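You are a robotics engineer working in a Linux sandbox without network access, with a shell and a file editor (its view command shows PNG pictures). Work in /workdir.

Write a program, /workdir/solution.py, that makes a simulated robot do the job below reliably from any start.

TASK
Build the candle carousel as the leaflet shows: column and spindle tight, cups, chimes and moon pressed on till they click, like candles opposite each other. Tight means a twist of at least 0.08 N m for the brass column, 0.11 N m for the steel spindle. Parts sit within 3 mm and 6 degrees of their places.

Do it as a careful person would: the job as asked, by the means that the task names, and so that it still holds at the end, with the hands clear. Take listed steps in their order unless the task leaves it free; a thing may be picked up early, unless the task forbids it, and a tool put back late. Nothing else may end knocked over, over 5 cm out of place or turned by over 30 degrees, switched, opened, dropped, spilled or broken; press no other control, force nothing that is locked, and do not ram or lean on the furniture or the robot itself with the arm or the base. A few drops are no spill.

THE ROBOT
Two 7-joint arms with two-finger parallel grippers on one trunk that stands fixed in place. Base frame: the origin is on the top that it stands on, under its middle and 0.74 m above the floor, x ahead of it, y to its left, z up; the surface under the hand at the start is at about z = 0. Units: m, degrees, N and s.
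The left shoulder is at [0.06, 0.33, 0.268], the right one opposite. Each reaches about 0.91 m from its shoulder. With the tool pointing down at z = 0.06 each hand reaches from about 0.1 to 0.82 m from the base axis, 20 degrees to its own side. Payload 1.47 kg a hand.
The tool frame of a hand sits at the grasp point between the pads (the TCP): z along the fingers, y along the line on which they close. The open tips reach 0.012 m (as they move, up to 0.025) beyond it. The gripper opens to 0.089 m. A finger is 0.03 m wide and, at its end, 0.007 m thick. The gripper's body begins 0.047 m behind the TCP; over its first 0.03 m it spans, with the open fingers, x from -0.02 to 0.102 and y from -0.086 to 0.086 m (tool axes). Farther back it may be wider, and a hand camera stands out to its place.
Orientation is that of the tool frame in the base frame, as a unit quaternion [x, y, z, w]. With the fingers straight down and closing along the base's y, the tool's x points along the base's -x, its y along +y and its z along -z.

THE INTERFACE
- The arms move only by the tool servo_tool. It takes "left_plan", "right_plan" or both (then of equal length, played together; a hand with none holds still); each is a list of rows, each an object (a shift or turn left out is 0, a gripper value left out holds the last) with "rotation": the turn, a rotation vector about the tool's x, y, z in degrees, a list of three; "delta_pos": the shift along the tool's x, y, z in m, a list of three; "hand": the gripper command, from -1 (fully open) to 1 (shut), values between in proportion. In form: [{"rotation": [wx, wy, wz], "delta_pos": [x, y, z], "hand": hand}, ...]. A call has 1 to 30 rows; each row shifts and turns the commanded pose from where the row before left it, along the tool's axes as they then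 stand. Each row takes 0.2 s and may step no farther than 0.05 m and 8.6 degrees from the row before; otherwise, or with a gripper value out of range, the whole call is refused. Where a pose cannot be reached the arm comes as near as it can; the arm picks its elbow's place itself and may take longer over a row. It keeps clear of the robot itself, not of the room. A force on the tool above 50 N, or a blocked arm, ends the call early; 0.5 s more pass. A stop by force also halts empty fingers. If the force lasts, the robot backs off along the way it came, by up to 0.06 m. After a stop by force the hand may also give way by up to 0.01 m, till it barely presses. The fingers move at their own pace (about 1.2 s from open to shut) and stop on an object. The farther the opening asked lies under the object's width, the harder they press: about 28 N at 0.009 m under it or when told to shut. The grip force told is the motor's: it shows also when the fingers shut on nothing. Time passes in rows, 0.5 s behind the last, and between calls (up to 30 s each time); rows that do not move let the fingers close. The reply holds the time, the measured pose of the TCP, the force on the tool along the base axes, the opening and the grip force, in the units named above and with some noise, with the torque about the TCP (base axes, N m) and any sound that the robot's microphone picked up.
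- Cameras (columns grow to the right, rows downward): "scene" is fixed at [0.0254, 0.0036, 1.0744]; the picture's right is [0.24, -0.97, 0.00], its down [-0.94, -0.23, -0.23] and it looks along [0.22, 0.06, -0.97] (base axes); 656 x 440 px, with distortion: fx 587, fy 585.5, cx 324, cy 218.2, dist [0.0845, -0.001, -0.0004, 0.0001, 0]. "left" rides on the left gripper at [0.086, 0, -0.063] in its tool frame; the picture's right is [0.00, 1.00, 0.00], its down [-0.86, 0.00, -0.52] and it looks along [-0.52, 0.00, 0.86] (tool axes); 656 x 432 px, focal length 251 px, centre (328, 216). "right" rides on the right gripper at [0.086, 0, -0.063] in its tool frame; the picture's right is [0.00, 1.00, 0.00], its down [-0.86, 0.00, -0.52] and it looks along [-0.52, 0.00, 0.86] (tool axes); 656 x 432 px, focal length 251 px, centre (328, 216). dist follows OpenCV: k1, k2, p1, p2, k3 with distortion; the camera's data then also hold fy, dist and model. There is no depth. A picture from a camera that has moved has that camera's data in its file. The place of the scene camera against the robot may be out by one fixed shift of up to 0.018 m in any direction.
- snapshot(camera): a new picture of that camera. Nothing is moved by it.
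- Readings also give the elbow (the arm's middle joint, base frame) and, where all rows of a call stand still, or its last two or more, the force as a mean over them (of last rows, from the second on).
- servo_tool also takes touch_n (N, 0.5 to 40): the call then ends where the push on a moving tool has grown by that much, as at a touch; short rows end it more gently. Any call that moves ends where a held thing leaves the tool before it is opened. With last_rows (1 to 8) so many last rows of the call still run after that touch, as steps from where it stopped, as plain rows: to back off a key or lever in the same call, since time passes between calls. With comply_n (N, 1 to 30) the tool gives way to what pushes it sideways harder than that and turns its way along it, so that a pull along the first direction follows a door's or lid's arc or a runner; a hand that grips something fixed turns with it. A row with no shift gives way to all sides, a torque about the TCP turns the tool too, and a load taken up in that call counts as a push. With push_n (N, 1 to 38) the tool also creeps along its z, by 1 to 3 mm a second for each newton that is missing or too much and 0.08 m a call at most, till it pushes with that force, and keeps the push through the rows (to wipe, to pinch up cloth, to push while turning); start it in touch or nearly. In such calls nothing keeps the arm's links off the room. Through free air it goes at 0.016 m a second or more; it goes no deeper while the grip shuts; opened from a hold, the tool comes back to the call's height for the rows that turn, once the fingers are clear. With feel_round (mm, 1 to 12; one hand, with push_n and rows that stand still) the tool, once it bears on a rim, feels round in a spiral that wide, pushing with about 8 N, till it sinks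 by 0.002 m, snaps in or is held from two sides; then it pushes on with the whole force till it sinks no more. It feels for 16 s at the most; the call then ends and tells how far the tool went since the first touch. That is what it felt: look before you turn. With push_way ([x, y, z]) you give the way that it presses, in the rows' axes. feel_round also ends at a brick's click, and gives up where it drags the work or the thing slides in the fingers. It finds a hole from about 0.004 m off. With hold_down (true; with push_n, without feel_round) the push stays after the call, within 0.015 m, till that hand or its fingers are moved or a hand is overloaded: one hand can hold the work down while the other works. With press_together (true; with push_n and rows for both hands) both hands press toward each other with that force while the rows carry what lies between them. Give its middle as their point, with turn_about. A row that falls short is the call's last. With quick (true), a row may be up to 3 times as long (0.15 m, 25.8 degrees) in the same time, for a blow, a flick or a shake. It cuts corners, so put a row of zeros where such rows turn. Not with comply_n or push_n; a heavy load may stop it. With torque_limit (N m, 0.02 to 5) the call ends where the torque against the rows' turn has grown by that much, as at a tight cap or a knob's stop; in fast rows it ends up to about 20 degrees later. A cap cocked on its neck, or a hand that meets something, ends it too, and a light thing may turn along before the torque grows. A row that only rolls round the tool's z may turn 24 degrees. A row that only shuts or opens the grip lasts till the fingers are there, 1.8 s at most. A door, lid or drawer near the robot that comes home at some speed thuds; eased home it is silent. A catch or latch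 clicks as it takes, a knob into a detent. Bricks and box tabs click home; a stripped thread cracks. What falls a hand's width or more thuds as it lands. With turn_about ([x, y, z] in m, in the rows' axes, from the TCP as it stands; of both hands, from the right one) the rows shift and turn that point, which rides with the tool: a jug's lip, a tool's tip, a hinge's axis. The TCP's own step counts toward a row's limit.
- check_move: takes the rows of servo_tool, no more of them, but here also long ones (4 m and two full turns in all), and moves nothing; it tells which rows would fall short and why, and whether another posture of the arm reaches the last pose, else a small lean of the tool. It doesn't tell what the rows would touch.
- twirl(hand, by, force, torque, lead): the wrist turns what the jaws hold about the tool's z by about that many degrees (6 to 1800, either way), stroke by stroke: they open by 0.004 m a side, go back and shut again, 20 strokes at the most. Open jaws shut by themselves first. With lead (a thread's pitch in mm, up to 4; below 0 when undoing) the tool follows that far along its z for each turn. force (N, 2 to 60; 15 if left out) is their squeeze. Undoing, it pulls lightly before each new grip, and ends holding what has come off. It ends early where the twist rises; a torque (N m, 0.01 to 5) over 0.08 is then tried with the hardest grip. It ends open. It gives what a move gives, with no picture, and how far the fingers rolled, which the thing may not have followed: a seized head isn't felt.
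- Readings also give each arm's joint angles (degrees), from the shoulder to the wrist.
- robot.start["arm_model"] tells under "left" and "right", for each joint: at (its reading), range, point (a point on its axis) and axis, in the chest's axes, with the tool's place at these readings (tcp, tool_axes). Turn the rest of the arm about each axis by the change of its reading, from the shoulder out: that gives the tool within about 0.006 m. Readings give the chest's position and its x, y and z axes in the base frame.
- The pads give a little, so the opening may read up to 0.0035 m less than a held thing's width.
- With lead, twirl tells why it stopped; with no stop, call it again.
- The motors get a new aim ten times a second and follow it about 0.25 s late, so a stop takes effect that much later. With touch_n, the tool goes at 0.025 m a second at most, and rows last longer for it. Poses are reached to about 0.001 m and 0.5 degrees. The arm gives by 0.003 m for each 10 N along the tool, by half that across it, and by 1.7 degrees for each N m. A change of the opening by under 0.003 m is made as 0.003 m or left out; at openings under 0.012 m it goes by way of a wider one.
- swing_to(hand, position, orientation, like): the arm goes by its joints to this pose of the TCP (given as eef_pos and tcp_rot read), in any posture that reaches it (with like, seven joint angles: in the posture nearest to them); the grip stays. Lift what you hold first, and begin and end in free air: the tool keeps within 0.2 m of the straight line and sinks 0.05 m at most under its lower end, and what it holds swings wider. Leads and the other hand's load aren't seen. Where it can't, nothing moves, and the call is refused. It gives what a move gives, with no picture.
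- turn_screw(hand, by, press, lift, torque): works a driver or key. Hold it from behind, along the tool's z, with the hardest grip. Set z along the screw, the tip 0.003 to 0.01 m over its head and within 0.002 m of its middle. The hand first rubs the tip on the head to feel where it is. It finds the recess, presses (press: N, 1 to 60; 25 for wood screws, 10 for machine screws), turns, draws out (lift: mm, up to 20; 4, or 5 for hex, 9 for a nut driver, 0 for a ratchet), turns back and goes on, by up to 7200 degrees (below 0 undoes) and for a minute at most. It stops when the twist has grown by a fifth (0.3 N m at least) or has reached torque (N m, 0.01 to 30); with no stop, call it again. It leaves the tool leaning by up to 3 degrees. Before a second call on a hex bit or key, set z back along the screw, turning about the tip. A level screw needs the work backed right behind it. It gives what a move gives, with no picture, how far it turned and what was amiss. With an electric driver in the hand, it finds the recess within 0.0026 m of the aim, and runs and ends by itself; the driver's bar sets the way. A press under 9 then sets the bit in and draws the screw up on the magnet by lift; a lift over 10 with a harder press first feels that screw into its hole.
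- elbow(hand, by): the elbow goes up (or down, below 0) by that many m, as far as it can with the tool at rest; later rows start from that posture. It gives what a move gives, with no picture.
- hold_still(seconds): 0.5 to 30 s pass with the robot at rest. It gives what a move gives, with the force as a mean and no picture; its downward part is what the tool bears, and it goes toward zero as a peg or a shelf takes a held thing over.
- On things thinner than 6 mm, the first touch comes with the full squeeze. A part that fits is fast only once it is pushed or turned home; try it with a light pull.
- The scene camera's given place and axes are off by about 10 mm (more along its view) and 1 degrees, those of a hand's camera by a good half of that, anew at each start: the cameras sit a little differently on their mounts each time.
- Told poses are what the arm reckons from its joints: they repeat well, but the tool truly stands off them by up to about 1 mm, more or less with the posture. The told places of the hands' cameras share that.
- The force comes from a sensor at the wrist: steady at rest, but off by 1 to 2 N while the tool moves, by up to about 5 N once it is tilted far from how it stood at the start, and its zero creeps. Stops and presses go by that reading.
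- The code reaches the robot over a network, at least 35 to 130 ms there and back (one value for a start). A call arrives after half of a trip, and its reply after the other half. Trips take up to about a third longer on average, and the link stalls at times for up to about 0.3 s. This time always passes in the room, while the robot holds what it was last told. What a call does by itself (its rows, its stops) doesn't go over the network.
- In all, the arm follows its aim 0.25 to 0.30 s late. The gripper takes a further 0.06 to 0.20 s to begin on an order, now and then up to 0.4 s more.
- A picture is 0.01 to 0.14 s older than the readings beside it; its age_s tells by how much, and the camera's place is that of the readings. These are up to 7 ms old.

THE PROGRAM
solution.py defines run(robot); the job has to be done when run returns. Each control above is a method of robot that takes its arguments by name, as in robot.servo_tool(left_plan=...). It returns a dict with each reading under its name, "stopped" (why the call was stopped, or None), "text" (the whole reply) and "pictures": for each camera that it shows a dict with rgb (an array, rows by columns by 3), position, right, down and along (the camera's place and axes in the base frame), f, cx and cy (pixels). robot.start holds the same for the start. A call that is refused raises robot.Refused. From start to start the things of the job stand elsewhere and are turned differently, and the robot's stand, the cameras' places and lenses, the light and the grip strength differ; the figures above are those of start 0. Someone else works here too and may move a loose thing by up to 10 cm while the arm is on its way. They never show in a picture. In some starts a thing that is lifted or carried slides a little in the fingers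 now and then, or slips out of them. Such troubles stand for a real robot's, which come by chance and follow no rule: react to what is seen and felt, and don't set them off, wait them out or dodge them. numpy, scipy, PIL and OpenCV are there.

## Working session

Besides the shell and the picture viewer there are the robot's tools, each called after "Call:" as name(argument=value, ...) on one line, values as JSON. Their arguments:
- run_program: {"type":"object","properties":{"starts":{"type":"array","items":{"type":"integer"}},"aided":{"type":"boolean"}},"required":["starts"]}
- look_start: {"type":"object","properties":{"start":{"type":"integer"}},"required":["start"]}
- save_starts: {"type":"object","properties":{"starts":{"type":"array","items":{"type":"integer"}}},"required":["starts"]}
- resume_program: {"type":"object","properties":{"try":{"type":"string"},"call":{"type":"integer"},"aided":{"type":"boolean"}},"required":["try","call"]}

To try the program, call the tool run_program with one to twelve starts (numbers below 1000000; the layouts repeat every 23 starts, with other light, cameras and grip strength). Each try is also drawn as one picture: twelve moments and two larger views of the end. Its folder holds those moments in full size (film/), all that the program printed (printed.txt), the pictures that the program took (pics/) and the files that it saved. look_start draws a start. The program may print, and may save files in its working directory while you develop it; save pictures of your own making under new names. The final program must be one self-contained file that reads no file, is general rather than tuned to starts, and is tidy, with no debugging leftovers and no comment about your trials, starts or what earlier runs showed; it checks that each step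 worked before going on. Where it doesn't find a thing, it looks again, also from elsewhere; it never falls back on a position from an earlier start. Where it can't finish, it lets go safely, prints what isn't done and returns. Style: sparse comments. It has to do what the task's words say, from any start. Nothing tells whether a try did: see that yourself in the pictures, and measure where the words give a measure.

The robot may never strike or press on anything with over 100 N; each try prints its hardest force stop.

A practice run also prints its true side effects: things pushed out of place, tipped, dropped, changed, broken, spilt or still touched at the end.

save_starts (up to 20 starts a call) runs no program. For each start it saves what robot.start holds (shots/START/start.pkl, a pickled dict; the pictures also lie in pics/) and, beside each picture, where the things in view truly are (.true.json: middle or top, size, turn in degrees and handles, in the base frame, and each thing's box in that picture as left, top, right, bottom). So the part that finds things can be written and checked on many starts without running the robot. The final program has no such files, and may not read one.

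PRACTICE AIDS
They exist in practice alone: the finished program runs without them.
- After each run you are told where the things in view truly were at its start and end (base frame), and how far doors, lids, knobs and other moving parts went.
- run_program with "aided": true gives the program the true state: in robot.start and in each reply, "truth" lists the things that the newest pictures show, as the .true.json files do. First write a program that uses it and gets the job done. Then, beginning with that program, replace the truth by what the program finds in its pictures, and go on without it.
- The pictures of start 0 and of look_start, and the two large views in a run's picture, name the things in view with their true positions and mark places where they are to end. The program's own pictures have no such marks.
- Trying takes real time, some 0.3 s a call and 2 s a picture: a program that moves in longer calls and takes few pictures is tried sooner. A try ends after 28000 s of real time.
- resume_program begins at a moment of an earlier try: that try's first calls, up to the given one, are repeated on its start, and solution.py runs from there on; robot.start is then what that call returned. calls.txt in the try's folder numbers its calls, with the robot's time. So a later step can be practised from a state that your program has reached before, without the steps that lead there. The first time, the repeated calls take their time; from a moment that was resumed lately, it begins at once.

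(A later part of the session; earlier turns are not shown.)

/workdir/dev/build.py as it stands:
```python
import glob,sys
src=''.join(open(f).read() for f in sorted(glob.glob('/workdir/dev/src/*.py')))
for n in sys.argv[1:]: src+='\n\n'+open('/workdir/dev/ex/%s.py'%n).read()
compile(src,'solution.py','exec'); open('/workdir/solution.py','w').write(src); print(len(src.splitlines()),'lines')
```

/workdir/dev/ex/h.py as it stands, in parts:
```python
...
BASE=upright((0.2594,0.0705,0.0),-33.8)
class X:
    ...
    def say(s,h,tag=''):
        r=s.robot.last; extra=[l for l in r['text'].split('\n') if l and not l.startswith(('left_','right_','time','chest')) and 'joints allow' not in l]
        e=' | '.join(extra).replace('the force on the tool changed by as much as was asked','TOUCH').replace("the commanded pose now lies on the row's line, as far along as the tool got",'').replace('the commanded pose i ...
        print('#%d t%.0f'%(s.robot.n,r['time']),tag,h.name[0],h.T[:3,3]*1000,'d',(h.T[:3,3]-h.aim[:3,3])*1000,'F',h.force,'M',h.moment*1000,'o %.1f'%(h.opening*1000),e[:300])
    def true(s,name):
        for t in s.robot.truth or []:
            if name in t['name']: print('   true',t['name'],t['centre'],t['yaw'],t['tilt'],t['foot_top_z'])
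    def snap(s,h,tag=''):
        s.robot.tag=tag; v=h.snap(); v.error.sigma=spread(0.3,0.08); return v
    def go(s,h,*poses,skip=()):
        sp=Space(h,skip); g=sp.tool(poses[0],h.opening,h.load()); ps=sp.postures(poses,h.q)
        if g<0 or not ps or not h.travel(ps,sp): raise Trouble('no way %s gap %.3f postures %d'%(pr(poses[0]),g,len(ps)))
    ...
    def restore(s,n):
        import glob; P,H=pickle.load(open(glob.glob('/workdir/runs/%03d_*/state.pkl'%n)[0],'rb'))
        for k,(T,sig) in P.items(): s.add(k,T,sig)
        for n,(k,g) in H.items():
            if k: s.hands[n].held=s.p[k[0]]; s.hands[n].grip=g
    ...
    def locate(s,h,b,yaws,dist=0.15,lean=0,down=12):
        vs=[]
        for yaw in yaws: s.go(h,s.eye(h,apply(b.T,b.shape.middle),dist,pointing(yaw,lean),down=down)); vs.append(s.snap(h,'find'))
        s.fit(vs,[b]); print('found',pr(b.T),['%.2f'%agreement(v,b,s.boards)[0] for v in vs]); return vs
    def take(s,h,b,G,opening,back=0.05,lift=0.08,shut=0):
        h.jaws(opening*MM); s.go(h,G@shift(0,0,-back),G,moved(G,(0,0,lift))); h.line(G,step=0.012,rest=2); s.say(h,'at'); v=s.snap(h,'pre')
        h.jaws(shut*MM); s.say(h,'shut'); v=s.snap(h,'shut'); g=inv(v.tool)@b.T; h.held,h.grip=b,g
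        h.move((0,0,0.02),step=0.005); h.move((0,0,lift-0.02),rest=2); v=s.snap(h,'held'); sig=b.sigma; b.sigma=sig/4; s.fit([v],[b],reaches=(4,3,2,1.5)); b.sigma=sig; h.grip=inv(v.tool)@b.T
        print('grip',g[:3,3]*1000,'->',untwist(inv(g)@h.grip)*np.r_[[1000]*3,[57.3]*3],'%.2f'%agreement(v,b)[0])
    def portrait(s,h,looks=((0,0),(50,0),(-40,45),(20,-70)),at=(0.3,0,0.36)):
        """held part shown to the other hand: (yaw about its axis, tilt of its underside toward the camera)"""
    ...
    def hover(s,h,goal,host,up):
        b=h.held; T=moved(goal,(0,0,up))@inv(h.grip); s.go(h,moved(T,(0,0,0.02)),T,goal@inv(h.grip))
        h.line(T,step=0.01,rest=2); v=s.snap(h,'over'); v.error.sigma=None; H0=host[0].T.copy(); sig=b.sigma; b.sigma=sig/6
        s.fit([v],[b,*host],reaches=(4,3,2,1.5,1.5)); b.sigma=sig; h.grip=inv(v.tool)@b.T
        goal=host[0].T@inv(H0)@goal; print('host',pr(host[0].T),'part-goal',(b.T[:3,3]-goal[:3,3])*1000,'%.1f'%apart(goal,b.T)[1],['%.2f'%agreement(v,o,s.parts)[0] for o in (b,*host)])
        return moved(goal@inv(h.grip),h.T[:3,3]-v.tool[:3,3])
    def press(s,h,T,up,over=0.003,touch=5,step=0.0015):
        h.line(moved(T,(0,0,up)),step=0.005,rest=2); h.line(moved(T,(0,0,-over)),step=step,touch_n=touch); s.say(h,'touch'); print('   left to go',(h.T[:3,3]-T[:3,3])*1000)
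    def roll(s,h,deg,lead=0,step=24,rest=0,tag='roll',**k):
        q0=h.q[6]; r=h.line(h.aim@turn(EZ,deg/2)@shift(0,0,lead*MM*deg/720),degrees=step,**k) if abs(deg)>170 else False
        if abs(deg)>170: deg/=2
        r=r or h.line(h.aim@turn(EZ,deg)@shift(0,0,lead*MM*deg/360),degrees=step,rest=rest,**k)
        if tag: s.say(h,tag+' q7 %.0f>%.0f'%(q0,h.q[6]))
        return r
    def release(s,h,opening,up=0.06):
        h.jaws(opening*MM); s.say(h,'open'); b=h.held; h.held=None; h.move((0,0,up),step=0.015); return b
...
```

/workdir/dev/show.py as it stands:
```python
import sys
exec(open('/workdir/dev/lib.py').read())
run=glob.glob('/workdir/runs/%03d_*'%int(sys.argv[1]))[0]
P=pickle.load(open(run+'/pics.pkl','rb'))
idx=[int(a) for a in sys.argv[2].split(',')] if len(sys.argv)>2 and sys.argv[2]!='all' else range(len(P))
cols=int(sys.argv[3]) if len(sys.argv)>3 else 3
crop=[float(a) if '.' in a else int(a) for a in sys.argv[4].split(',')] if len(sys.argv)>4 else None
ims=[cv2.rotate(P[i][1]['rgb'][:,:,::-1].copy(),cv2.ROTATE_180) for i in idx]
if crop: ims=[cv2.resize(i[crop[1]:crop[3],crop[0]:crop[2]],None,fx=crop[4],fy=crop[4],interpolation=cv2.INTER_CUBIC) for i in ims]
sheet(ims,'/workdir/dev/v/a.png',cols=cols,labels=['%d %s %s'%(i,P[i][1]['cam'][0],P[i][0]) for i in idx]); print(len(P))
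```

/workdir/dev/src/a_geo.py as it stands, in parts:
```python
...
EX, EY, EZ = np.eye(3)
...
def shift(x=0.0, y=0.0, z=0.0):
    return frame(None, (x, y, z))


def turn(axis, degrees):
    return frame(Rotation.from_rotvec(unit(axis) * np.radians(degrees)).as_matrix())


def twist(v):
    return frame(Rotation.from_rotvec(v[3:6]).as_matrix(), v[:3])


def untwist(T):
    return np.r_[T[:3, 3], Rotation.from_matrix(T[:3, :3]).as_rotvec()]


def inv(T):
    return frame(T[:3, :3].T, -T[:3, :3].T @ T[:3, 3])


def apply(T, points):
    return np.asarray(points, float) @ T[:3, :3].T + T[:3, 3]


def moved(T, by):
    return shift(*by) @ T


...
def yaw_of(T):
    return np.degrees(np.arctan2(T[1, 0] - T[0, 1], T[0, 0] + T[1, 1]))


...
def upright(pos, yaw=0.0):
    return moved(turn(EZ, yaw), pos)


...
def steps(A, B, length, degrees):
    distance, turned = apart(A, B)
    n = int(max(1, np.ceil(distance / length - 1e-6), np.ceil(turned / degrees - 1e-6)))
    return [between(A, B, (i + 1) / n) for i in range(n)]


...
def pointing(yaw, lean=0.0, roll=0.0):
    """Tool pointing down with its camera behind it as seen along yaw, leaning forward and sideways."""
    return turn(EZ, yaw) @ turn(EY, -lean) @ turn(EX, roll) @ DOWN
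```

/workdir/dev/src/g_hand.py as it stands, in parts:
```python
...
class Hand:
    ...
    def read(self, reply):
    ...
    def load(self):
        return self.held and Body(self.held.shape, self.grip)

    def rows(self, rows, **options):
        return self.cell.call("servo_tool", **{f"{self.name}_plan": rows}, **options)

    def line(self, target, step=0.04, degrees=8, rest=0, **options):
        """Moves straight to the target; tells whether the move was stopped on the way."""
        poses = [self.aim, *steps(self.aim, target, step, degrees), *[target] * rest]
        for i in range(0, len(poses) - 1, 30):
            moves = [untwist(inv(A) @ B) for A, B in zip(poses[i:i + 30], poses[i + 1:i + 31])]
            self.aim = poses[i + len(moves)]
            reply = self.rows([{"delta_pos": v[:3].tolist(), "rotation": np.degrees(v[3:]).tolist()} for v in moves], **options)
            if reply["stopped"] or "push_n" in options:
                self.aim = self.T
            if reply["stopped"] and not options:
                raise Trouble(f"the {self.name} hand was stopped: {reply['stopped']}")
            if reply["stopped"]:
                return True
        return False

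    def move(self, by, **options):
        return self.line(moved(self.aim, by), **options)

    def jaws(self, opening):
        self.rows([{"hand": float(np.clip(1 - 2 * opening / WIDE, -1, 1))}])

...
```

View /workdir/dev/v/a.png

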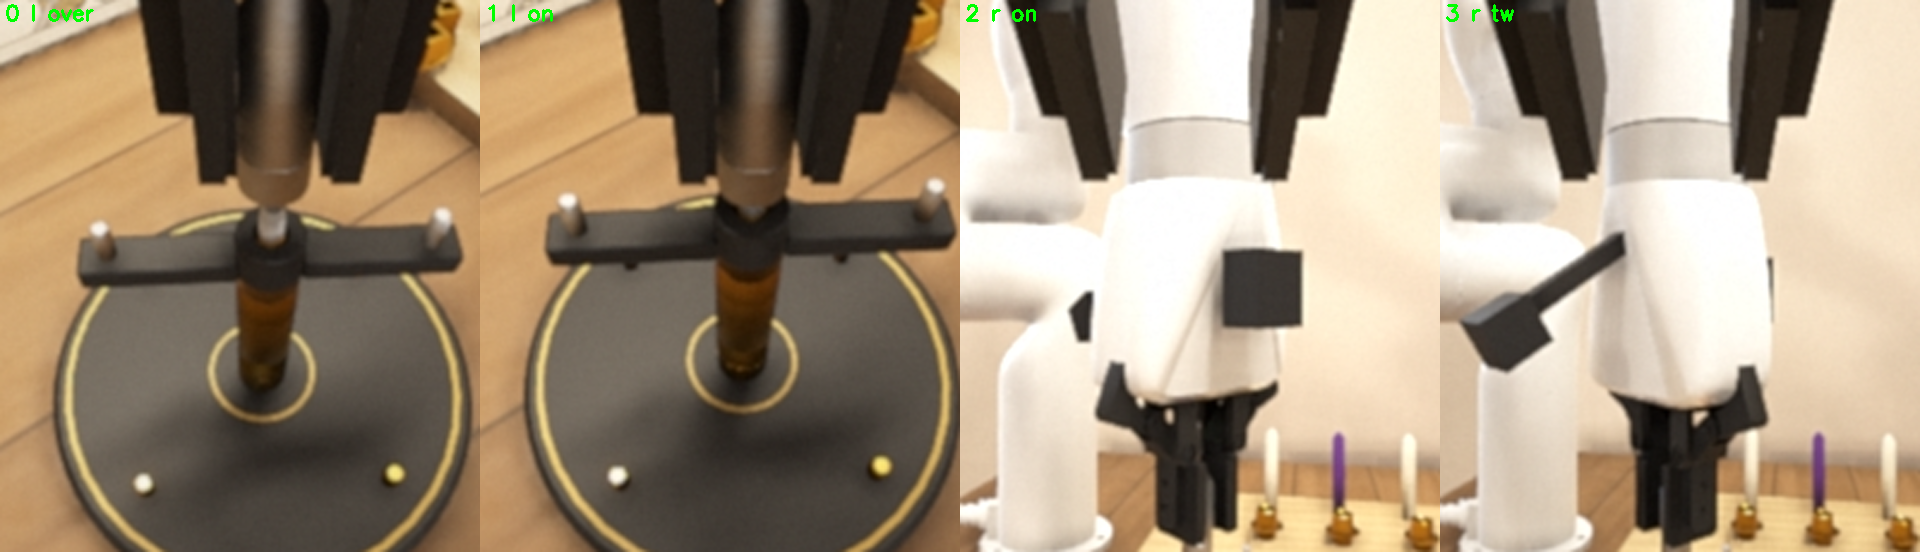

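```bash
cd /workdir && cat > dev/ex/e1.py <<'E'
def main(x,L,R):
    x.restore(13); globals().update(x.p); sp=spindle
    L.grip=shift(-0.0005,0,0.0408)@turn(EX,180); L.move((0,0,0.04))
    x.portrait(L)
    T=x.hover(L,upright(apply(BASE,(0,0,0.1025)),yaw_of(sp.T)),[column,bar,base],0.02)
    x.press(L,T,0.013)
    for i in range(3): 
        L.line(moved(L.aim,(0,0,-0.008)),step=0.0015,touch_n=5); x.say(L,'again'); print((L.T[:3,3]-T[:3,3])*1000)
    L.line(L.aim,rest=4,push_n=6); x.say(L,'push');  print((L.T[:3,3]-T[:3,3])*1000); x.snap(L,'on')
    for i in range(8):
        L.jaws(0.026); x.roll(L,max(-300,L.q[6]-150),tag=None); L.aim=L.T; L.jaws(0); 
        r=x.roll(L,290,lead=0.8,rest=2,torque_limit=0.09)
        x.snap(R,'tw'); x.true('bar'); x.true('spindle')
        if r: break
E
python3 dev/build.py h e1
```

```text
929 lines
```

Call:
resume_program(try="013_start0", call=139, aided=true)

```text
start 0: the program ran to its end; ended at 337 s after 80 calls; force stops 0; side effects: cc spire is still touched; picture: runs/014_start0/film.png
truly, at the start (base frame, m): carousel base middle [0.259, 0.071, 0.013], turned -34.0 degrees; purple spell candle middle [0.205, 0.416, 0.054], turned -90.0 degrees; white spell candle middle [0.275, 0.416, 0.054], turned -90.0 degrees; purple spell candle middle [0.345, 0.416, 0.054], turned -90.0 degrees; white spell candle middle [0.415, 0.416, 0.054], turned -90.0 degrees; bell bar middle [0.172, -0.118, 0.028], turned 103.0 degrees; rotor hub middle [0.359, -0.094, 0.035], turned -27.0 degrees; rotor vane middle [0.071, -0.189, 0.01], turned -135.0 degrees; rotor vane middle [0.252, -0.273, 0.02], turned -90.0 degrees; rotor vane middle [0.31, -0.273, 0.02], turned -90.0 degrees; rotor vane middle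 [0.368, -0.273, 0.02], turned -90.0 degrees; rotor vane middle [0.468, -0.306, 0.01], turned -113.0 degrees; candle cup middle [0.205, 0.341, 0.032], turned -90.0 degrees; candle cup middle [0.275, 0.341, 0.032], turned -90.0 degrees; candle cup middle [0.345, 0.341, 0.032], turned -90.0 degrees; candle cup middle [0.415, 0.341, 0.032], turned -90.0 degrees
truly, at the end (base frame, m): carousel base middle [0.259, 0.071, 0.013], turned -34.0 degrees; white spell candle middle [0.275, 0.416, 0.054], turned -90.0 degrees; purple spell candle middle [0.345, 0.416, 0.054], turned -90.0 degrees; white spell candle middle [0.415, 0.416, 0.054], turned -90.0 degrees; bell bar middle [0.259, 0.071, 0.099], turned 61.0 degrees; rotor hub middle [0.359, -0.094, 0.035], turned -27.0 degrees; rotor vane middle [0.071, -0.189, 0.01], turned -135.0 degrees; rotor vane middle [0.252, -0.273, 0.02], turned -90.0 degrees; rotor vane middle [0.31, -0.273, 0.02], turned -90.0 degrees; rotor vane middle [0.368, -0.273, 0.02], turned -90.0 degrees; rotor vane middle [0.468, -0.306, 0.01], turned -113.0 degrees; candle cup middle [0.205, 0.341, 0.032], turned -90.0 degrees; candle cup middle [0.275, 0.341, 0.032], turned -90.0 degrees; candle cup middle [0.345, 0.341, 0.032], turned -90.0 degrees; candle cup middle [0.415, 0.341, 0.032], turned -90.0 degrees; brass column middle [0.259, 0.071, 0.064], turned -146.0 degrees
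 141.  53.  60.  62.] [ 110.  -20.  -45.  108.  -14.   87. -153.]
no way [299.83  -4.82 362.25] yaw -110.0 tilt 110.0 gap -0.017 postures 0
host [258.82  70.45  13.61] yaw -33.8 tilt 0.1 part-goal [ 1.74  0.04 19.36] 0.5 ['0.66', '0.70', '0.59', '0.84']
#21 t233 touch l [259.2  71.2 150.8] d [0. 0. 0.] F [0.3 0.  0. ] M [ 20. -40.   0.] o 15.9 stopped in row 6 (left hand): TOUCH; 
   left to go [0.95 0.2  6.85]
#22 t235 again l [259.2  71.2 150.8] d [0. 0. 0.] F [0.5 0.5 0.2] M [-20. -20.   0.] o 15.9 stopped in row 4 (left hand): TOUCH; 
[0.95 0.2  6.85]
#23 t236 again l [259.2  71.2 150.8] d [0. 0. 0.] F [0.2 0.4 0. ] M [ 10. -60.  10.] o 15.9 stopped in row 4 (left hand): TOUCH; 
[0.95 0.2  6.85]
#24 t237 again l [259.2  71.2 150.8] d [0. 0. 0.] F [0.4 0.6 0.4] M [-10. -60.  10.] o 15.9 stopped in row 3 (left hand): TOUCH; 
[0.95 0.2  6.85]
#25 t239 push l [259.1  71.1 150.8] d [0. 0. 0.] F [1.21 2.89 4.77] M [ 80. -30.  10.] o 15.9 
[0.85 0.1  6.85]
#31 t249 roll q7 144>-125 l [258.3  71.  147.3] d [0.   0.1  0.04] F [ 0.9  -0.48 -0.35] M [-80. -20. -30.] o 15.9 
   true bell bar [0.259, 0.071, 0.099] 57.0 0 [0.089, 0.108]
#38 t261 roll q7 131>-139 l [258.6  71.1 147.2] d [ 0.2   0.3  -0.16] F [ 0.43 -0.16 -0.5 ] M [-130.  -20.  -30.] o 15.9 
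   true bell bar [0.259, 0.071, 0.099] 57.0 0 [0.089, 0.108]
#45 t274 roll q7 130>-140 l [258.5  71.3 147.4] d [ 0.4   0.5  -0.46] F [ 0.58 -0.76 -0.32] M [-100.  -10.  -30.] o 15.9 
   true bell bar [0.259, 0.071, 0.099] 57.0 0 [0.089, 0.108]
#52 t288 roll q7 130>-140 l [258.8  70.8 147.1] d [ 0.    0.2  -0.56] F [ 0.57 -0.26 -0.52] M [-230.  -70.  -20.] o 15.9 
   true bell bar [0.259, 0.071, 0.099] 57.0 0 [0.089, 0.108]
#59 t300 roll q7 130>-140 l [258.2  71.  147.3] d [ 0.1  -0.   -0.06] F [ 0.85  0.03 -0.44] M [-130.  -60.  -30.] o 15.9 
   true bell bar [0.259, 0.071, 0.099] 57.0 0 [0.089, 0.108]
#66 t314 roll q7 130>-140 l [258.9  70.9 147.7] d [ 0.4   0.1  -0.16] F [ 0.18  0.21 -0.04] M [-130.  -10.  -20.] o 15.7 
   true bell bar [0.259, 0.071, 0.099] 57.0 0 [0.089, 0.108]
#73 t327 roll q7 130>-140 l [258.4  71.  147.8] d [-0.1  -0.3  -0.36] F [ 0.46 -0.3   0.17] M [-10. -50. -30.] o 15.7 
   true bell bar [0.259, 0.071, 0.099] 57.0 0 [0.089, 0.108]
#79 t337 roll q7 130>4 l [258.9  70.9 147.8] d [0. 0. 0.] F [-0.4  0.2 -0.1] M [-110.    0. -130.] o 15.9 stopped in row 7 (left hand): the torque grew by the amount asked; =
   true bell bar [0.259, 0.071, 0.099] 61.0 0 [0.089, 0.108]
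calls 80 wall 212 cpu 1
```

```bash
cd /workdir && head -4 runs/014_start0/printed.txt | cut -c1-250; tail -2 runs/014_start0/calls.txt; python3 - <<'E'
import pickle,numpy as np
for e in pickle.load(open('runs/014_start0/log.pkl','rb')):
    if 24<e[0]<46: print(e[0],len(e[2]['left_plan']),e[2]['left_plan'][0].get('hand'),np.round(e[2]['left_plan'][0].get('delta_pos',0),5),e[3]['left_eef_pos'],e[3]['left_contact_force'],e[3]['left_opening'])
E
python3 dev/show.py 14 0,2,4,1,3,5 3 178,60,478,330,2
```

```text
REFUSED swing_to it found no way there; nothing moved [ 22. -38.  12. 141.  53.  60.  62.] [ 110.  -20.  -45.  108.  -14.   87. -153.]
no way [299.83  -4.82 362.25] yaw -110.0 tilt 110.0 gap -0.017 postures 0
host [258.82  70.45  13.61] yaw -33.8 tilt 0.1 part-goal [ 1.74  0.04 19.36] 0.5 ['0.66', '0.70', '0.59', '0.84']
#21 t233 touch l [259.2  71.2 150.8] d [0. 0. 0.] F [0.3 0.  0. ] M [ 20. -40.   0.] o 15.9 stopped in row 6 (left hand): TOUCH; 
217 336.8 s servo_tool
218 336.9 s snapshot
25 5 None [0. 0. 0.] [0.2591, 0.0711, 0.1508] [1.3, 2.9, 4.7] 0.0159
27 1 0.41375422773393467 0 [0.2591, 0.0712, 0.1507] [-0.2, 0.2, 0.0] 0.0261
28 3 None [0. 0. 0.] [0.2583, 0.0709, 0.1479] [0.1, 0.1, 0.3] 0.0255
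29 1 1.0 0 [0.2588, 0.071, 0.1481] [1.8, 0.7, 0.2] 0.0159
30 7 None [0.e+00 0.e+00 5.e-05] [0.2587, 0.0707, 0.1477] [3.7, -0.7, 0.1] 0.0159
31 9 None [ 0.e+00 -0.e+00  5.e-05] [0.2583, 0.071, 0.1473] [1.2, -0.9, -2.5] 0.0159
33 1 0.41375422773393467 0 [0.2582, 0.0712, 0.148] [0.0, 0.1, 0.0] 0.0255
34 6 None [0. 0. 0.] [0.2581, 0.0709, 0.1488] [-0.4, 0.4, 0.4] 0.0255
35 6 None [0. 0. 0.] [0.2584, 0.0708, 0.148] [0.0, 0.1, 0.0] 0.0255
36 1 1.0 0 [0.2587, 0.0711, 0.1479] [1.4, 0.3, 0.0] 0.0159
37 7 None [0.e+00 0.e+00 5.e-05] [0.2588, 0.0705, 0.1475] [4.4, -0.2, 0.2] 0.0159
38 9 None [-0.e+00  0.e+00  5.e-05] [0.2586, 0.0711, 0.1472] [0.8, -0.5, -2.4] 0.0159
40 1 0.41375422773393467 0 [0.2585, 0.0712, 0.1481] [0.1, 0.2, 0.1] 0.0255
41 7 None [0. 0. 0.] [0.258, 0.071, 0.1478] [-0.4, 0.4, 0.3] 0.0255
42 7 None [0. 0. 0.] [0.2581, 0.0708, 0.1485] [-0.1, 0.2, 0.0] 0.0255
43 1 1.0 0 [0.2585, 0.0711, 0.1482] [1.9, 0.6, -0.3] 0.0159
44 7 None [0.e+00 0.e+00 5.e-05] [0.2591, 0.0705, 0.148] [3.7, 0.1, -0.1] 0.0159
45 9 None [0.e+00 0.e+00 5.e-05] [0.2585, 0.0713, 0.1474] [1.1, -1.3, -2.8] 0.0159
16
```

View /workdir/dev/v/a.png

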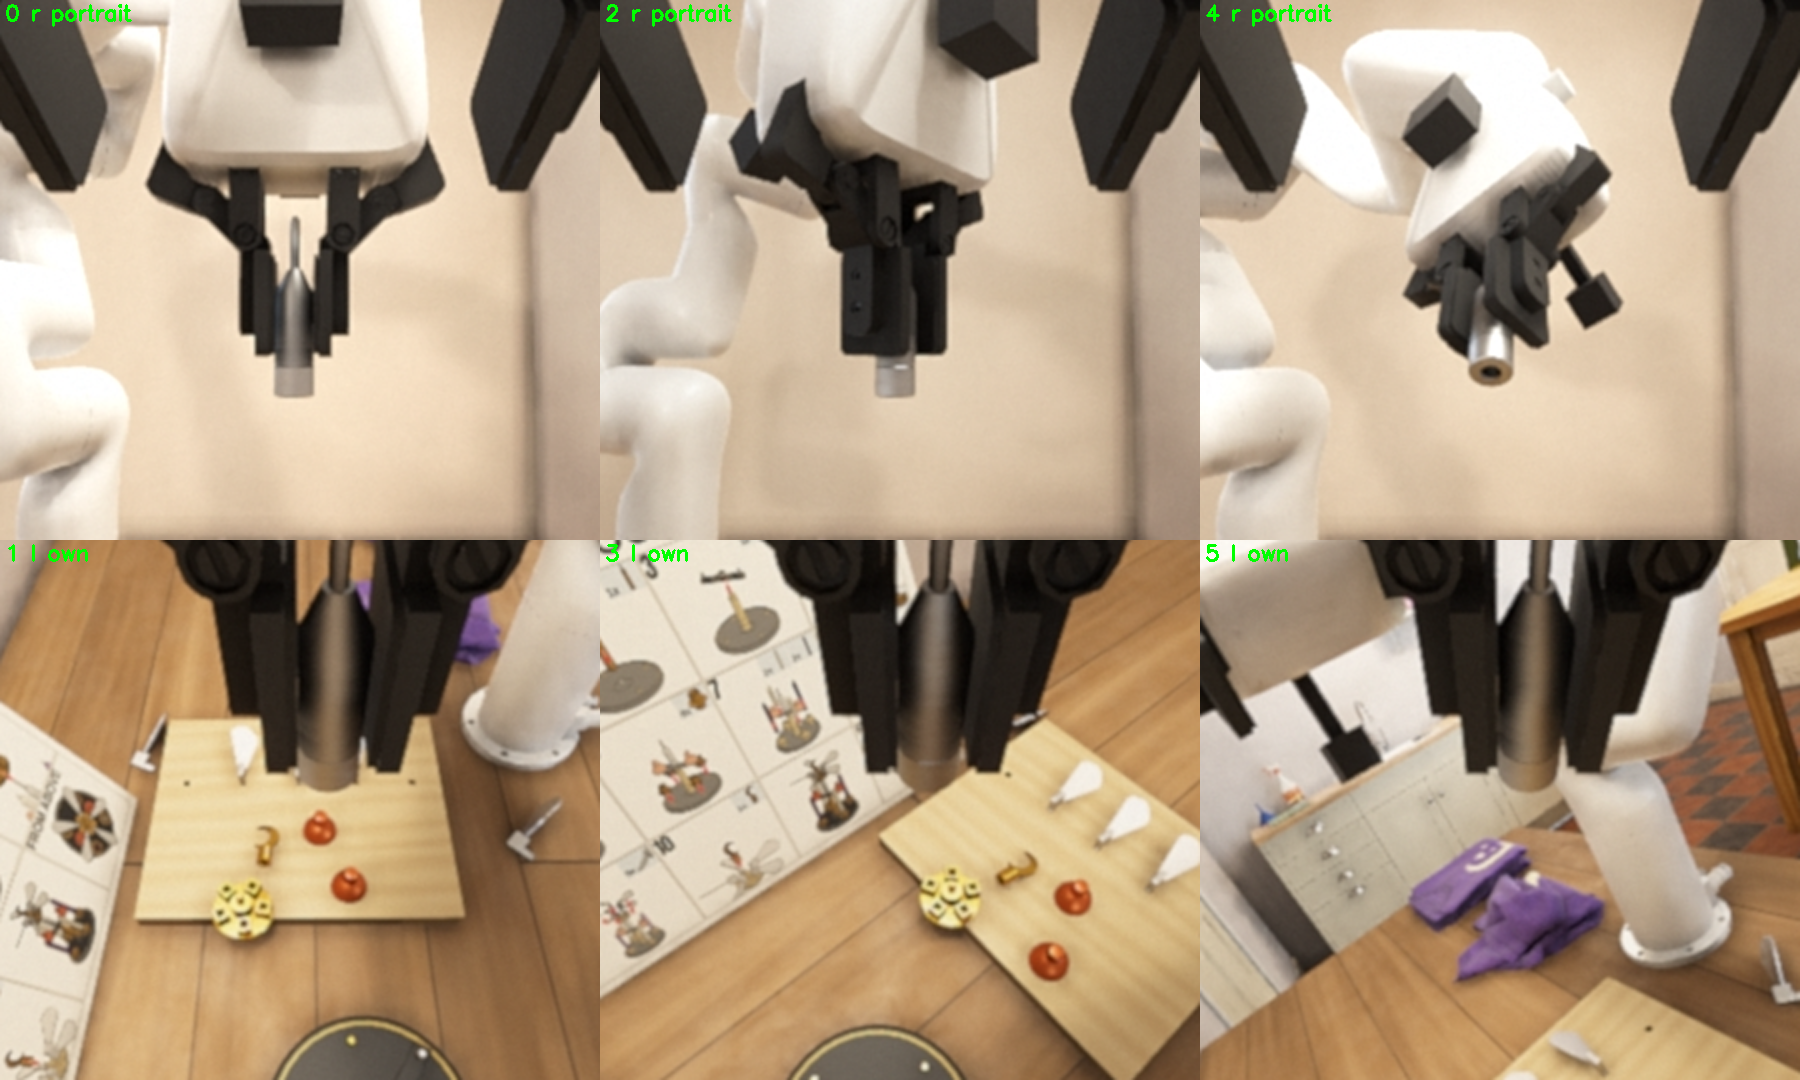

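```bash
cd /workdir && python3 - <<'E'
s=open('dev/src/g_hand.py').read()
a=s.index('        poses = [self.aim, *steps'); b=s.index('            if reply["stopped"] or "push_n"')
s=s[:a]+'''        poses = steps(self.aim, target, step, degrees)
        poses += [None] * rest
        for i in range(0, len(poses), 30):
            reply = self.rows([{} if T is None else self.row_to(T) for T in poses[i:i + 30]], **options)
'''+s[b:]
s=s.replace('''    def line(self, target''','''    def row_to(self, T):
        """One row, as finely as the arm takes it."""
        step = untwist(inv(self.aim) @ T)
        by, about = step[:3].round(4), np.degrees(step[3:]).round(1)
        self.aim = self.aim @ twist(np.r_[by, np.radians(about)])
        return {"delta_pos": by.tolist(), "rotation": about.tolist()}

    def line(self, target''')
open('dev/src/g_hand.py','w').write(s)
E
cat > dev/ex/e1.py <<'E'
def main(x,L,R):
    x.restore(14); globals().update(x.p)
    for i in range(12):
        x.roll(L,2.5,rest=2)
        if i%3==2: x.snap(R); x.true('bar'); x.true('column'); x.true('spindle')
        if L.moment[2]>0.19: break
    x.release(L,30,0.09); spindle.T=BASE@shift(0,0,0.1025); x.snap(L); x.true('bar'); x.true('column'); x.true('spindle')
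    x.go(L,moved(pointing(-50),(0.27,0.3,0.25)))
    for k,c in enumerate((chime0,chime1)):
        x.locate(R,c,(0,60),dist=0.15)
        x.take(R,c,moved(pointing(50),c.T[:3,3]+(0,0,0.018+0.0245)),30,lift=0.1)
        if k==0: x.portrait(R,looks=((0,0),(60,0),(0,45),(20,70)))
        goal=upright(apply(bar.T,(0.041*(2*k-1),0,0.0067)),yaw_of(c.T)+yaw_of(bar.T)-50-90*(2*k-1)*0)
        T=x.hover(R,goal,[bar,column,base,spindle],0.02)
        x.press(R,T,0.013)
        for f in (6,12,18,24,30,36):
            R.line(R.aim,rest=5,push_n=f); x.say(R,'push%d'%f); print('    ',(R.T[:3,3]-T[:3,3])*1000)
            if 'click' in x.robot.last['text']: break
        R.move((0,0,0.006),step=0.001,touch_n=4); x.say(R,'pull')
        x.release(R,24); x.snap(R,'done'); x.true('chime'); x.true('bar')
E
python3 dev/build.py h e1
```

```text
941 lines
```

Call:
resume_program(try="014_start0", call=217, aided=true)

```text
start 0: the program ran to its end; ended at 466 s after 93 calls; force stops 0; side effects: none; picture: runs/015_start0/film.png
truly, at the start (base frame, m): carousel base middle [0.259, 0.071, 0.013], turned -34.0 degrees; purple spell candle middle [0.205, 0.416, 0.054], turned -90.0 degrees; white spell candle middle [0.275, 0.416, 0.054], turned -90.0 degrees; purple spell candle middle [0.345, 0.416, 0.054], turned -90.0 degrees; white spell candle middle [0.415, 0.416, 0.054], turned -90.0 degrees; bell bar middle [0.172, -0.118, 0.028], turned 103.0 degrees; rotor hub middle [0.359, -0.094, 0.035], turned -27.0 degrees; rotor vane middle [0.071, -0.189, 0.01], turned -135.0 degrees; rotor vane middle [0.252, -0.273, 0.02], turned -90.0 degrees; rotor vane middle [0.31, -0.273, 0.02], turned -90.0 degrees; rotor vane middle [0.368, -0.273, 0.02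], turned -90.0 degrees; rotor vane middle [0.468, -0.306, 0.01], turned -113.0 degrees; candle cup middle [0.205, 0.341, 0.032], turned -90.0 degrees; candle cup middle [0.275, 0.341, 0.032], turned -90.0 degrees; candle cup middle [0.345, 0.341, 0.032], turned -90.0 degrees; candle cup middle [0.415, 0.341, 0.032], turned -90.0 degrees
truly, at the end (base frame, m): carousel base middle [0.259, 0.071, 0.013], turned -34.0 degrees; purple spell candle middle [0.205, 0.416, 0.054], turned -90.0 degrees; white spell candle middle [0.275, 0.416, 0.054], turned -90.0 degrees; purple spell candle middle [0.345, 0.416, 0.054], turned -90.0 degrees; white spell candle middle [0.415, 0.416, 0.054], turned -90.0 degrees; bell bar middle [0.259, 0.071, 0.099], turned 57.0 degrees; rotor hub middle [0.359, -0.094, 0.035], turned -27.0 degrees; rotor vane middle [0.071, -0.189, 0.01], turned -135.0 degrees; rotor vane middle [0.252, -0.273, 0.02], turned -90.0 degrees; rotor vane middle [0.31, -0.273, 0.02], turned -90.0 degrees; rotor vane middle [0.368, -0.273, 0.02], turned -90.0 degrees; rotor vane middle [0.468, -0.306, 0.01], turned -113.0 degrees; candle cup middle [0.205, 0.341, 0.032], turned -90.0 degrees; candle cup middle [0.275, 0.341, 0.032], turned -90.0 degrees; candle cup middle [0.345, 0.341, 0.032], turned -90.0 degrees; candle cup middle [0.415, 0.341, 0.032], turned -90.0 degrees
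 push18 r [236.3  38.8 141.6] d [0. 0. 0.] F [-3.79 -4.65 16.06] M [-160.  210.  -10.] o 12.8 
     [0.08 2.1  4.03]
#58 t409 push24 r [235.7  39.5 139.7] d [0. 0. 0.] F [-6.36 -6.63 22.08] M [-220.  270.  -10.] o 12.8 
     [-0.52  2.8   2.13]
#59 t411 push30 r [235.7  39.5 139.4] d [0. 0. 0.] F [-7.84 -9.53 28.91] M [-270.  340.  -30.] o 12.8 
     [-0.52  2.8   1.83]
#60 t412 push36 r [235.8  39.6 139.3] d [0. 0. 0.] F [ -9.25 -12.62  35.04] M [-380.  380.  -30.] o 12.8 
     [-0.42  2.9   1.73]
#61 t414 pull r [235.6  39.4 139.4] d [0. 0. 0.] F [ 0.2 -0.6  0.7] M [40. 50.  0.] o 12.8 stopped in row 2 (right hand): TOUCH; 
#62 t415 open r [235.6  38.4 139.5] d [ 0.  -1.   0.1] F [0.26 0.18 0.23] M [-10.  30.   0.] o 23.5 
   true bell bar [0.259, 0.071, 0.099] 56.0 0 [0.089, 0.108]
found [ 290.27 -179.34   17.16] yaw -0.0 tilt 1.0 ['0.81', '0.86']
#71 t433 at r [ 289.7 -179.3   59.5] d [-0.57  0.04 -0.16] F [ 0.15 -0.03  0.14] M [0. 0. 0.] o 29.6 
#73 t435 shut r [ 289.7 -179.4   59.4] d [-0.57 -0.06 -0.26] F [ 0.03 -0.17  0.25] M [60. 20.  0.] o 12.8 
grip [-0.24 -0.24 42.38] -> [ 0.11  0.47 -0.1  -0.25  0.02 -0.  ] 0.90
host [259.74  71.31  89.61] yaw 56.4 tilt 0.1 part-goal [-0.63 -1.1  18.92] 0.9 ['0.85', '0.61', '0.54', '0.89', '0.71']
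#83 t451 touch r [282.  104.1 145.9] d [0. 0. 0.] F [ 0.2 -0.6  0.5] M [-10.  10. -10.] o 12.8 stopped in row 7 (right hand): TOUCH; 
   left to go [-0.08  0.11  7.12]
#84 t453 push6 r [282.  104.3 145.5] d [0. 0. 0.] F [-0.58 -2.49  5.02] M [-90.  40.   0.] o 12.8 
     [-0.08  0.31  6.72]
#85 t455 push12 r [282.6 105.2 143. ] d [0. 0. 0.] F [-0.6  -2.68  9.41] M [-110.   30.    0.] o 12.8 
     [0.52 1.21 4.22]
#86 t457 push18 r [283.6 106.6 141.7] d [0. 0. 0.] F [-0.67 -2.5  15.71] M [-80.  30.   0.] o 12.8 
     [1.52 2.61 2.92]
#87 t459 push24 r [283.7 107.1 140. ] d [0. 0. 0.] F [-1.88 -5.98 22.34] M [-90.  30.   0.] o 12.8 
     [1.62 3.11 1.22]
#88 t460 push30 r [283.6 107.1 139.9] d [0. 0. 0.] F [-2.91 -9.53 28.67] M [-170.   40.    0.] o 12.8 
     [1.52 3.11 1.12]
#89 t462 push36 r [283.6 107.4 139.5] d [0. 0. 0.] F [ -3.34 -12.21  34.43] M [-350.  120.   10.] o 12.8 
     [1.52 3.41 0.72]
#90 t463 pull r [283.4 107.1 139.6] d [0. 0. 0.] F [-0.1 -0.2  0.7] M [-20.   0.   0.] o 12.8 stopped in row 2 (right hand): TOUCH; 
#91 t464 open r [283.4 107.1 139.5] d [ 0.   0.  -0.1] F [ 0.   -0.1   0.29] M [-10.  10. -10.] o 23.5 
   true bell bar [0.259, 0.071, 0.099] 57.0 0 [0.089, 0.108]
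calls 93 wall 222 cpu 2
```

```bash
cd /workdir && head -38 runs/015_start0/printed.txt | cut -c1-170; tail -1 runs/015_start0/calls.txt; python3 - <<'E'
import pickle
P=pickle.load(open('runs/015_start0/pics.pkl','rb')); print([(i,n,p['cam'][0]) for i,(n,p) in enumerate(P)])
L=pickle.load(open('runs/015_start0/log.pkl','rb')); print([e for e in L if e[0]==87][0][3]['text'][-500:], [e for e in L if e[0]==87][0][3].keys())
E
```

```text
#1 t337 roll q7 3>1 l [258.8  70.9 148. ] d [0.1 0.1 0. ] F [-0.18  0.11  0.07] M [-40.  10. 110.] o 15.9 
#2 t338 roll q7 1>-1 l [258.8  70.8 148. ] d [0.1 0.  0. ] F [-0.29  0.36  0.13] M [-60. -70. 190.] o 15.9 
#3 t339 roll q7 -1>-4 l [258.7  70.9 148. ] d [0.  0.1 0. ] F [-0.52  0.95  0.33] M [-90.  10. 150.] o 15.9 
   true bell bar [0.259, 0.071, 0.099] 57.0 0 [0.089, 0.108]
   true brass column [0.259, 0.071, 0.064] -151.0 0 [0.014, 0.113]
   true steel spindle [0.259, 0.071, 0.14] 169.0 0 [0.104, 0.176]
#5 t340 roll q7 -4>-6 l [258.7  71.  148. ] d [0.  0.2 0. ] F [-0.58  0.33  0.16] M [-20. -30. 160.] o 15.9 
#6 t342 roll q7 -6>-8 l [258.7  71.  148. ] d [0.  0.2 0. ] F [-0.55  0.02  0.18] M [-30.  30. 140.] o 15.9 
#7 t343 roll q7 -8>-11 l [258.7  70.9 148. ] d [0.  0.1 0. ] F [0.09 0.   0.32] M [-30.  20. 110.] o 15.9 
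   true bell bar [0.259, 0.071, 0.099] 56.0 0 [0.089, 0.108]
   true brass column [0.259, 0.071, 0.064] -151.0 0 [0.014, 0.113]
   true steel spindle [0.259, 0.071, 0.14] 168.0 0 [0.104, 0.176]
#9 t344 roll q7 -11>-13 l [258.6  71.1 148. ] d [-0.1  0.3  0. ] F [-0.5   0.99  0.37] M [-60. -40.  90.] o 15.9 
#10 t345 roll q7 -13>-16 l [258.7  71.  148. ] d [0.  0.2 0. ] F [-0.29  0.23  0.01] M [-80. -70. 110.] o 15.9 
#11 t347 roll q7 -16>-18 l [258.7  71.1 148. ] d [0.  0.3 0. ] F [-0.5   0.25  0.22] M [-90. -30. 130.] o 15.7 
   true bell bar [0.259, 0.071, 0.099] 56.0 0 [0.089, 0.108]
   true brass column [0.259, 0.071, 0.064] -151.0 0 [0.014, 0.113]
#13 t348 roll q7 -18>-20 l [258.7  71.1 148. ] d [0.  0.3 0. ] F [-0.36  0.15  0.13] M [-70. -20. 130.] o 15.7 
#14 t349 roll q7 -20>-22 l [258.7  71.1 148. ] d [0.  0.3 0. ] F [-0.3   0.43  0.27] M [-50. -30. 180.] o 15.7 
#15 t350 roll q7 -22>-25 l [258.7  71.1 148. ] d [0.  0.3 0. ] F [-0.17  0.69  0.2 ] M [-80.   0. 180.] o 15.9 
   true bell bar [0.259, 0.071, 0.099] 56.0 0 [0.089, 0.108]
   true brass column [0.259, 0.071, 0.064] -151.0 0 [0.014, 0.113]
#17 t352 open l [258.7  71.1 147.9] d [ 0.   0.3 -0.1] F [-0.26  0.52  0.15] M [-20.  20. -10.] o 29.6 
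   true bell bar [0.259, 0.071, 0.099] 56.0 0 [0.089, 0.108]
   true brass column [0.259, 0.071, 0.064] -150.0 0 [0.014, 0.113]
found [ 265.42 -119.22   16.99] yaw -0.0 tilt 0.9 ['0.76', '0.84']
#27 t370 at r [ 265.4 -119.1   59.1] d [-0.02  0.12 -0.39] F [ 0.08  0.05 -0.15] M [-20.  10. -10.] o 29.9 
#29 t372 shut r [ 265.4 -119.1   59.1] d [-0.02  0.12 -0.39] F [0.   0.06 0.08] M [10. 20.  0.] o 12.8 
grip [-0.   -0.33 41.99] -> [-0.2   0.27 -0.18 -0.41 -0.09 -0.  ] 0.82
host [259.12  70.85  89.  ] yaw 55.7 tilt 0.1 part-goal [ 0.84 -1.22 19.83] 1.3 ['0.83', '0.76', '0.81', '0.85', '0.68']
#54 t402 touch r [236.5  36.9 145.7] d [0. 0. 0.] F [0.4 0.4 0.3] M [-10. -30.  10.] o 12.8 stopped in row 6 (right hand): TOUCH; 
   left to go [0.28 0.2  8.13]
#55 t403 push6 r [236.6  37.  145.4] d [0. 0. 0.] F [-0.84 -1.91  5.08] M [-90.  30.  10.] o 12.8 
     [0.38 0.3  7.83]
#56 t405 push12 r [236.4  37.8 143.1] d [0. 0. 0.] F [-1.69 -3.53  9.52] M [-110.  100.    0.] o 12.8 
     [0.18 1.1  5.53]
#57 t407 push18 r [236.3  38.8 141.6] d [0. 0. 0.] F [-3.79 -4.65 16.06] M [-160.  210.  -10.] o 12.8 
     [0.08 2.1  4.03]
310 466.0 s snapshot
[(0, '', 'r'), (1, '', 'r'), (2, '', 'r'), (3, '', 'r'), (4, '', 'l'), (5, 'find', 'r'), (6, 'find', 'r'), (7, 'pre', 'r'), (8, 'shut', 'r'), (9, 'held', 'r'), (10, 'portrait', 'l'), (11, 'own', 'r'), (12, 'portrait', 'l'), (13, 'own', 'r'), (14, 'portrait', 'l'), (15, 'own', 'r'), (16, 'portrait', 'l'), (17, 'own', 'r'), (18, 'over', 'r'), (19, 'done', 'r'), (20, 'find', 'r'), (21, 'find', 'r'), (22, 'pre', 'r'), (23, 'shut', 'r'), (24, 'held', 'r'), (25, 'over', 'r'), (26, 'done', 'r')]
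, 0.14]
right_tcp_rot: [-0.471, 0.882, 0.009, 0.012]
right_contact_force: [-2.0, -6.8, 23.2]
right_mean force: [-1.88, -5.98, 22.34]
right_moment: [-0.09, 0.03, 0.0]
right_opening: 0.0128
right_gripper_force: 28.4
right_joint angles: [1.4, 20.2, 65.1, 120.8, -23.8, 51.1, -156.2]
right_elbow: [0.181, -0.279, 0.535]
right joints allow a turn about the tool's z of: [350.0, -40.0]
chest position: [-0.0001, -0.0002, 0.2679]
chest axes: [[1.0, 0.0, 0.0002], [0.0, 1.0, 0.0001], [-0.0002, -0.0001, 1.0]] dict_keys(['stopped', 'text', 'time', 'left_eef_pos', 'left_tcp_rot', 'left_contact_force', 'left_mean force', 'left_moment', 'left_opening', 'left_gripper_force', 'left_joint angles', 'left_elbow', 'right_eef_pos', 'right_tcp_rot', 'right_contact_force', 'right_mean force', 'right_moment', 'right_opening', 'right_gripper_force', 'right_joint angles', 'right_elbow', "right joints allow a turn about the tool's z of", 'chest position', 'chest axes', 'truth'])
```

```bash
cd /workdir && python3 dev/show.py 15 10,12,14,16,18,19,25,26 4 228,110,428,310,2.4
```

```text
27
```

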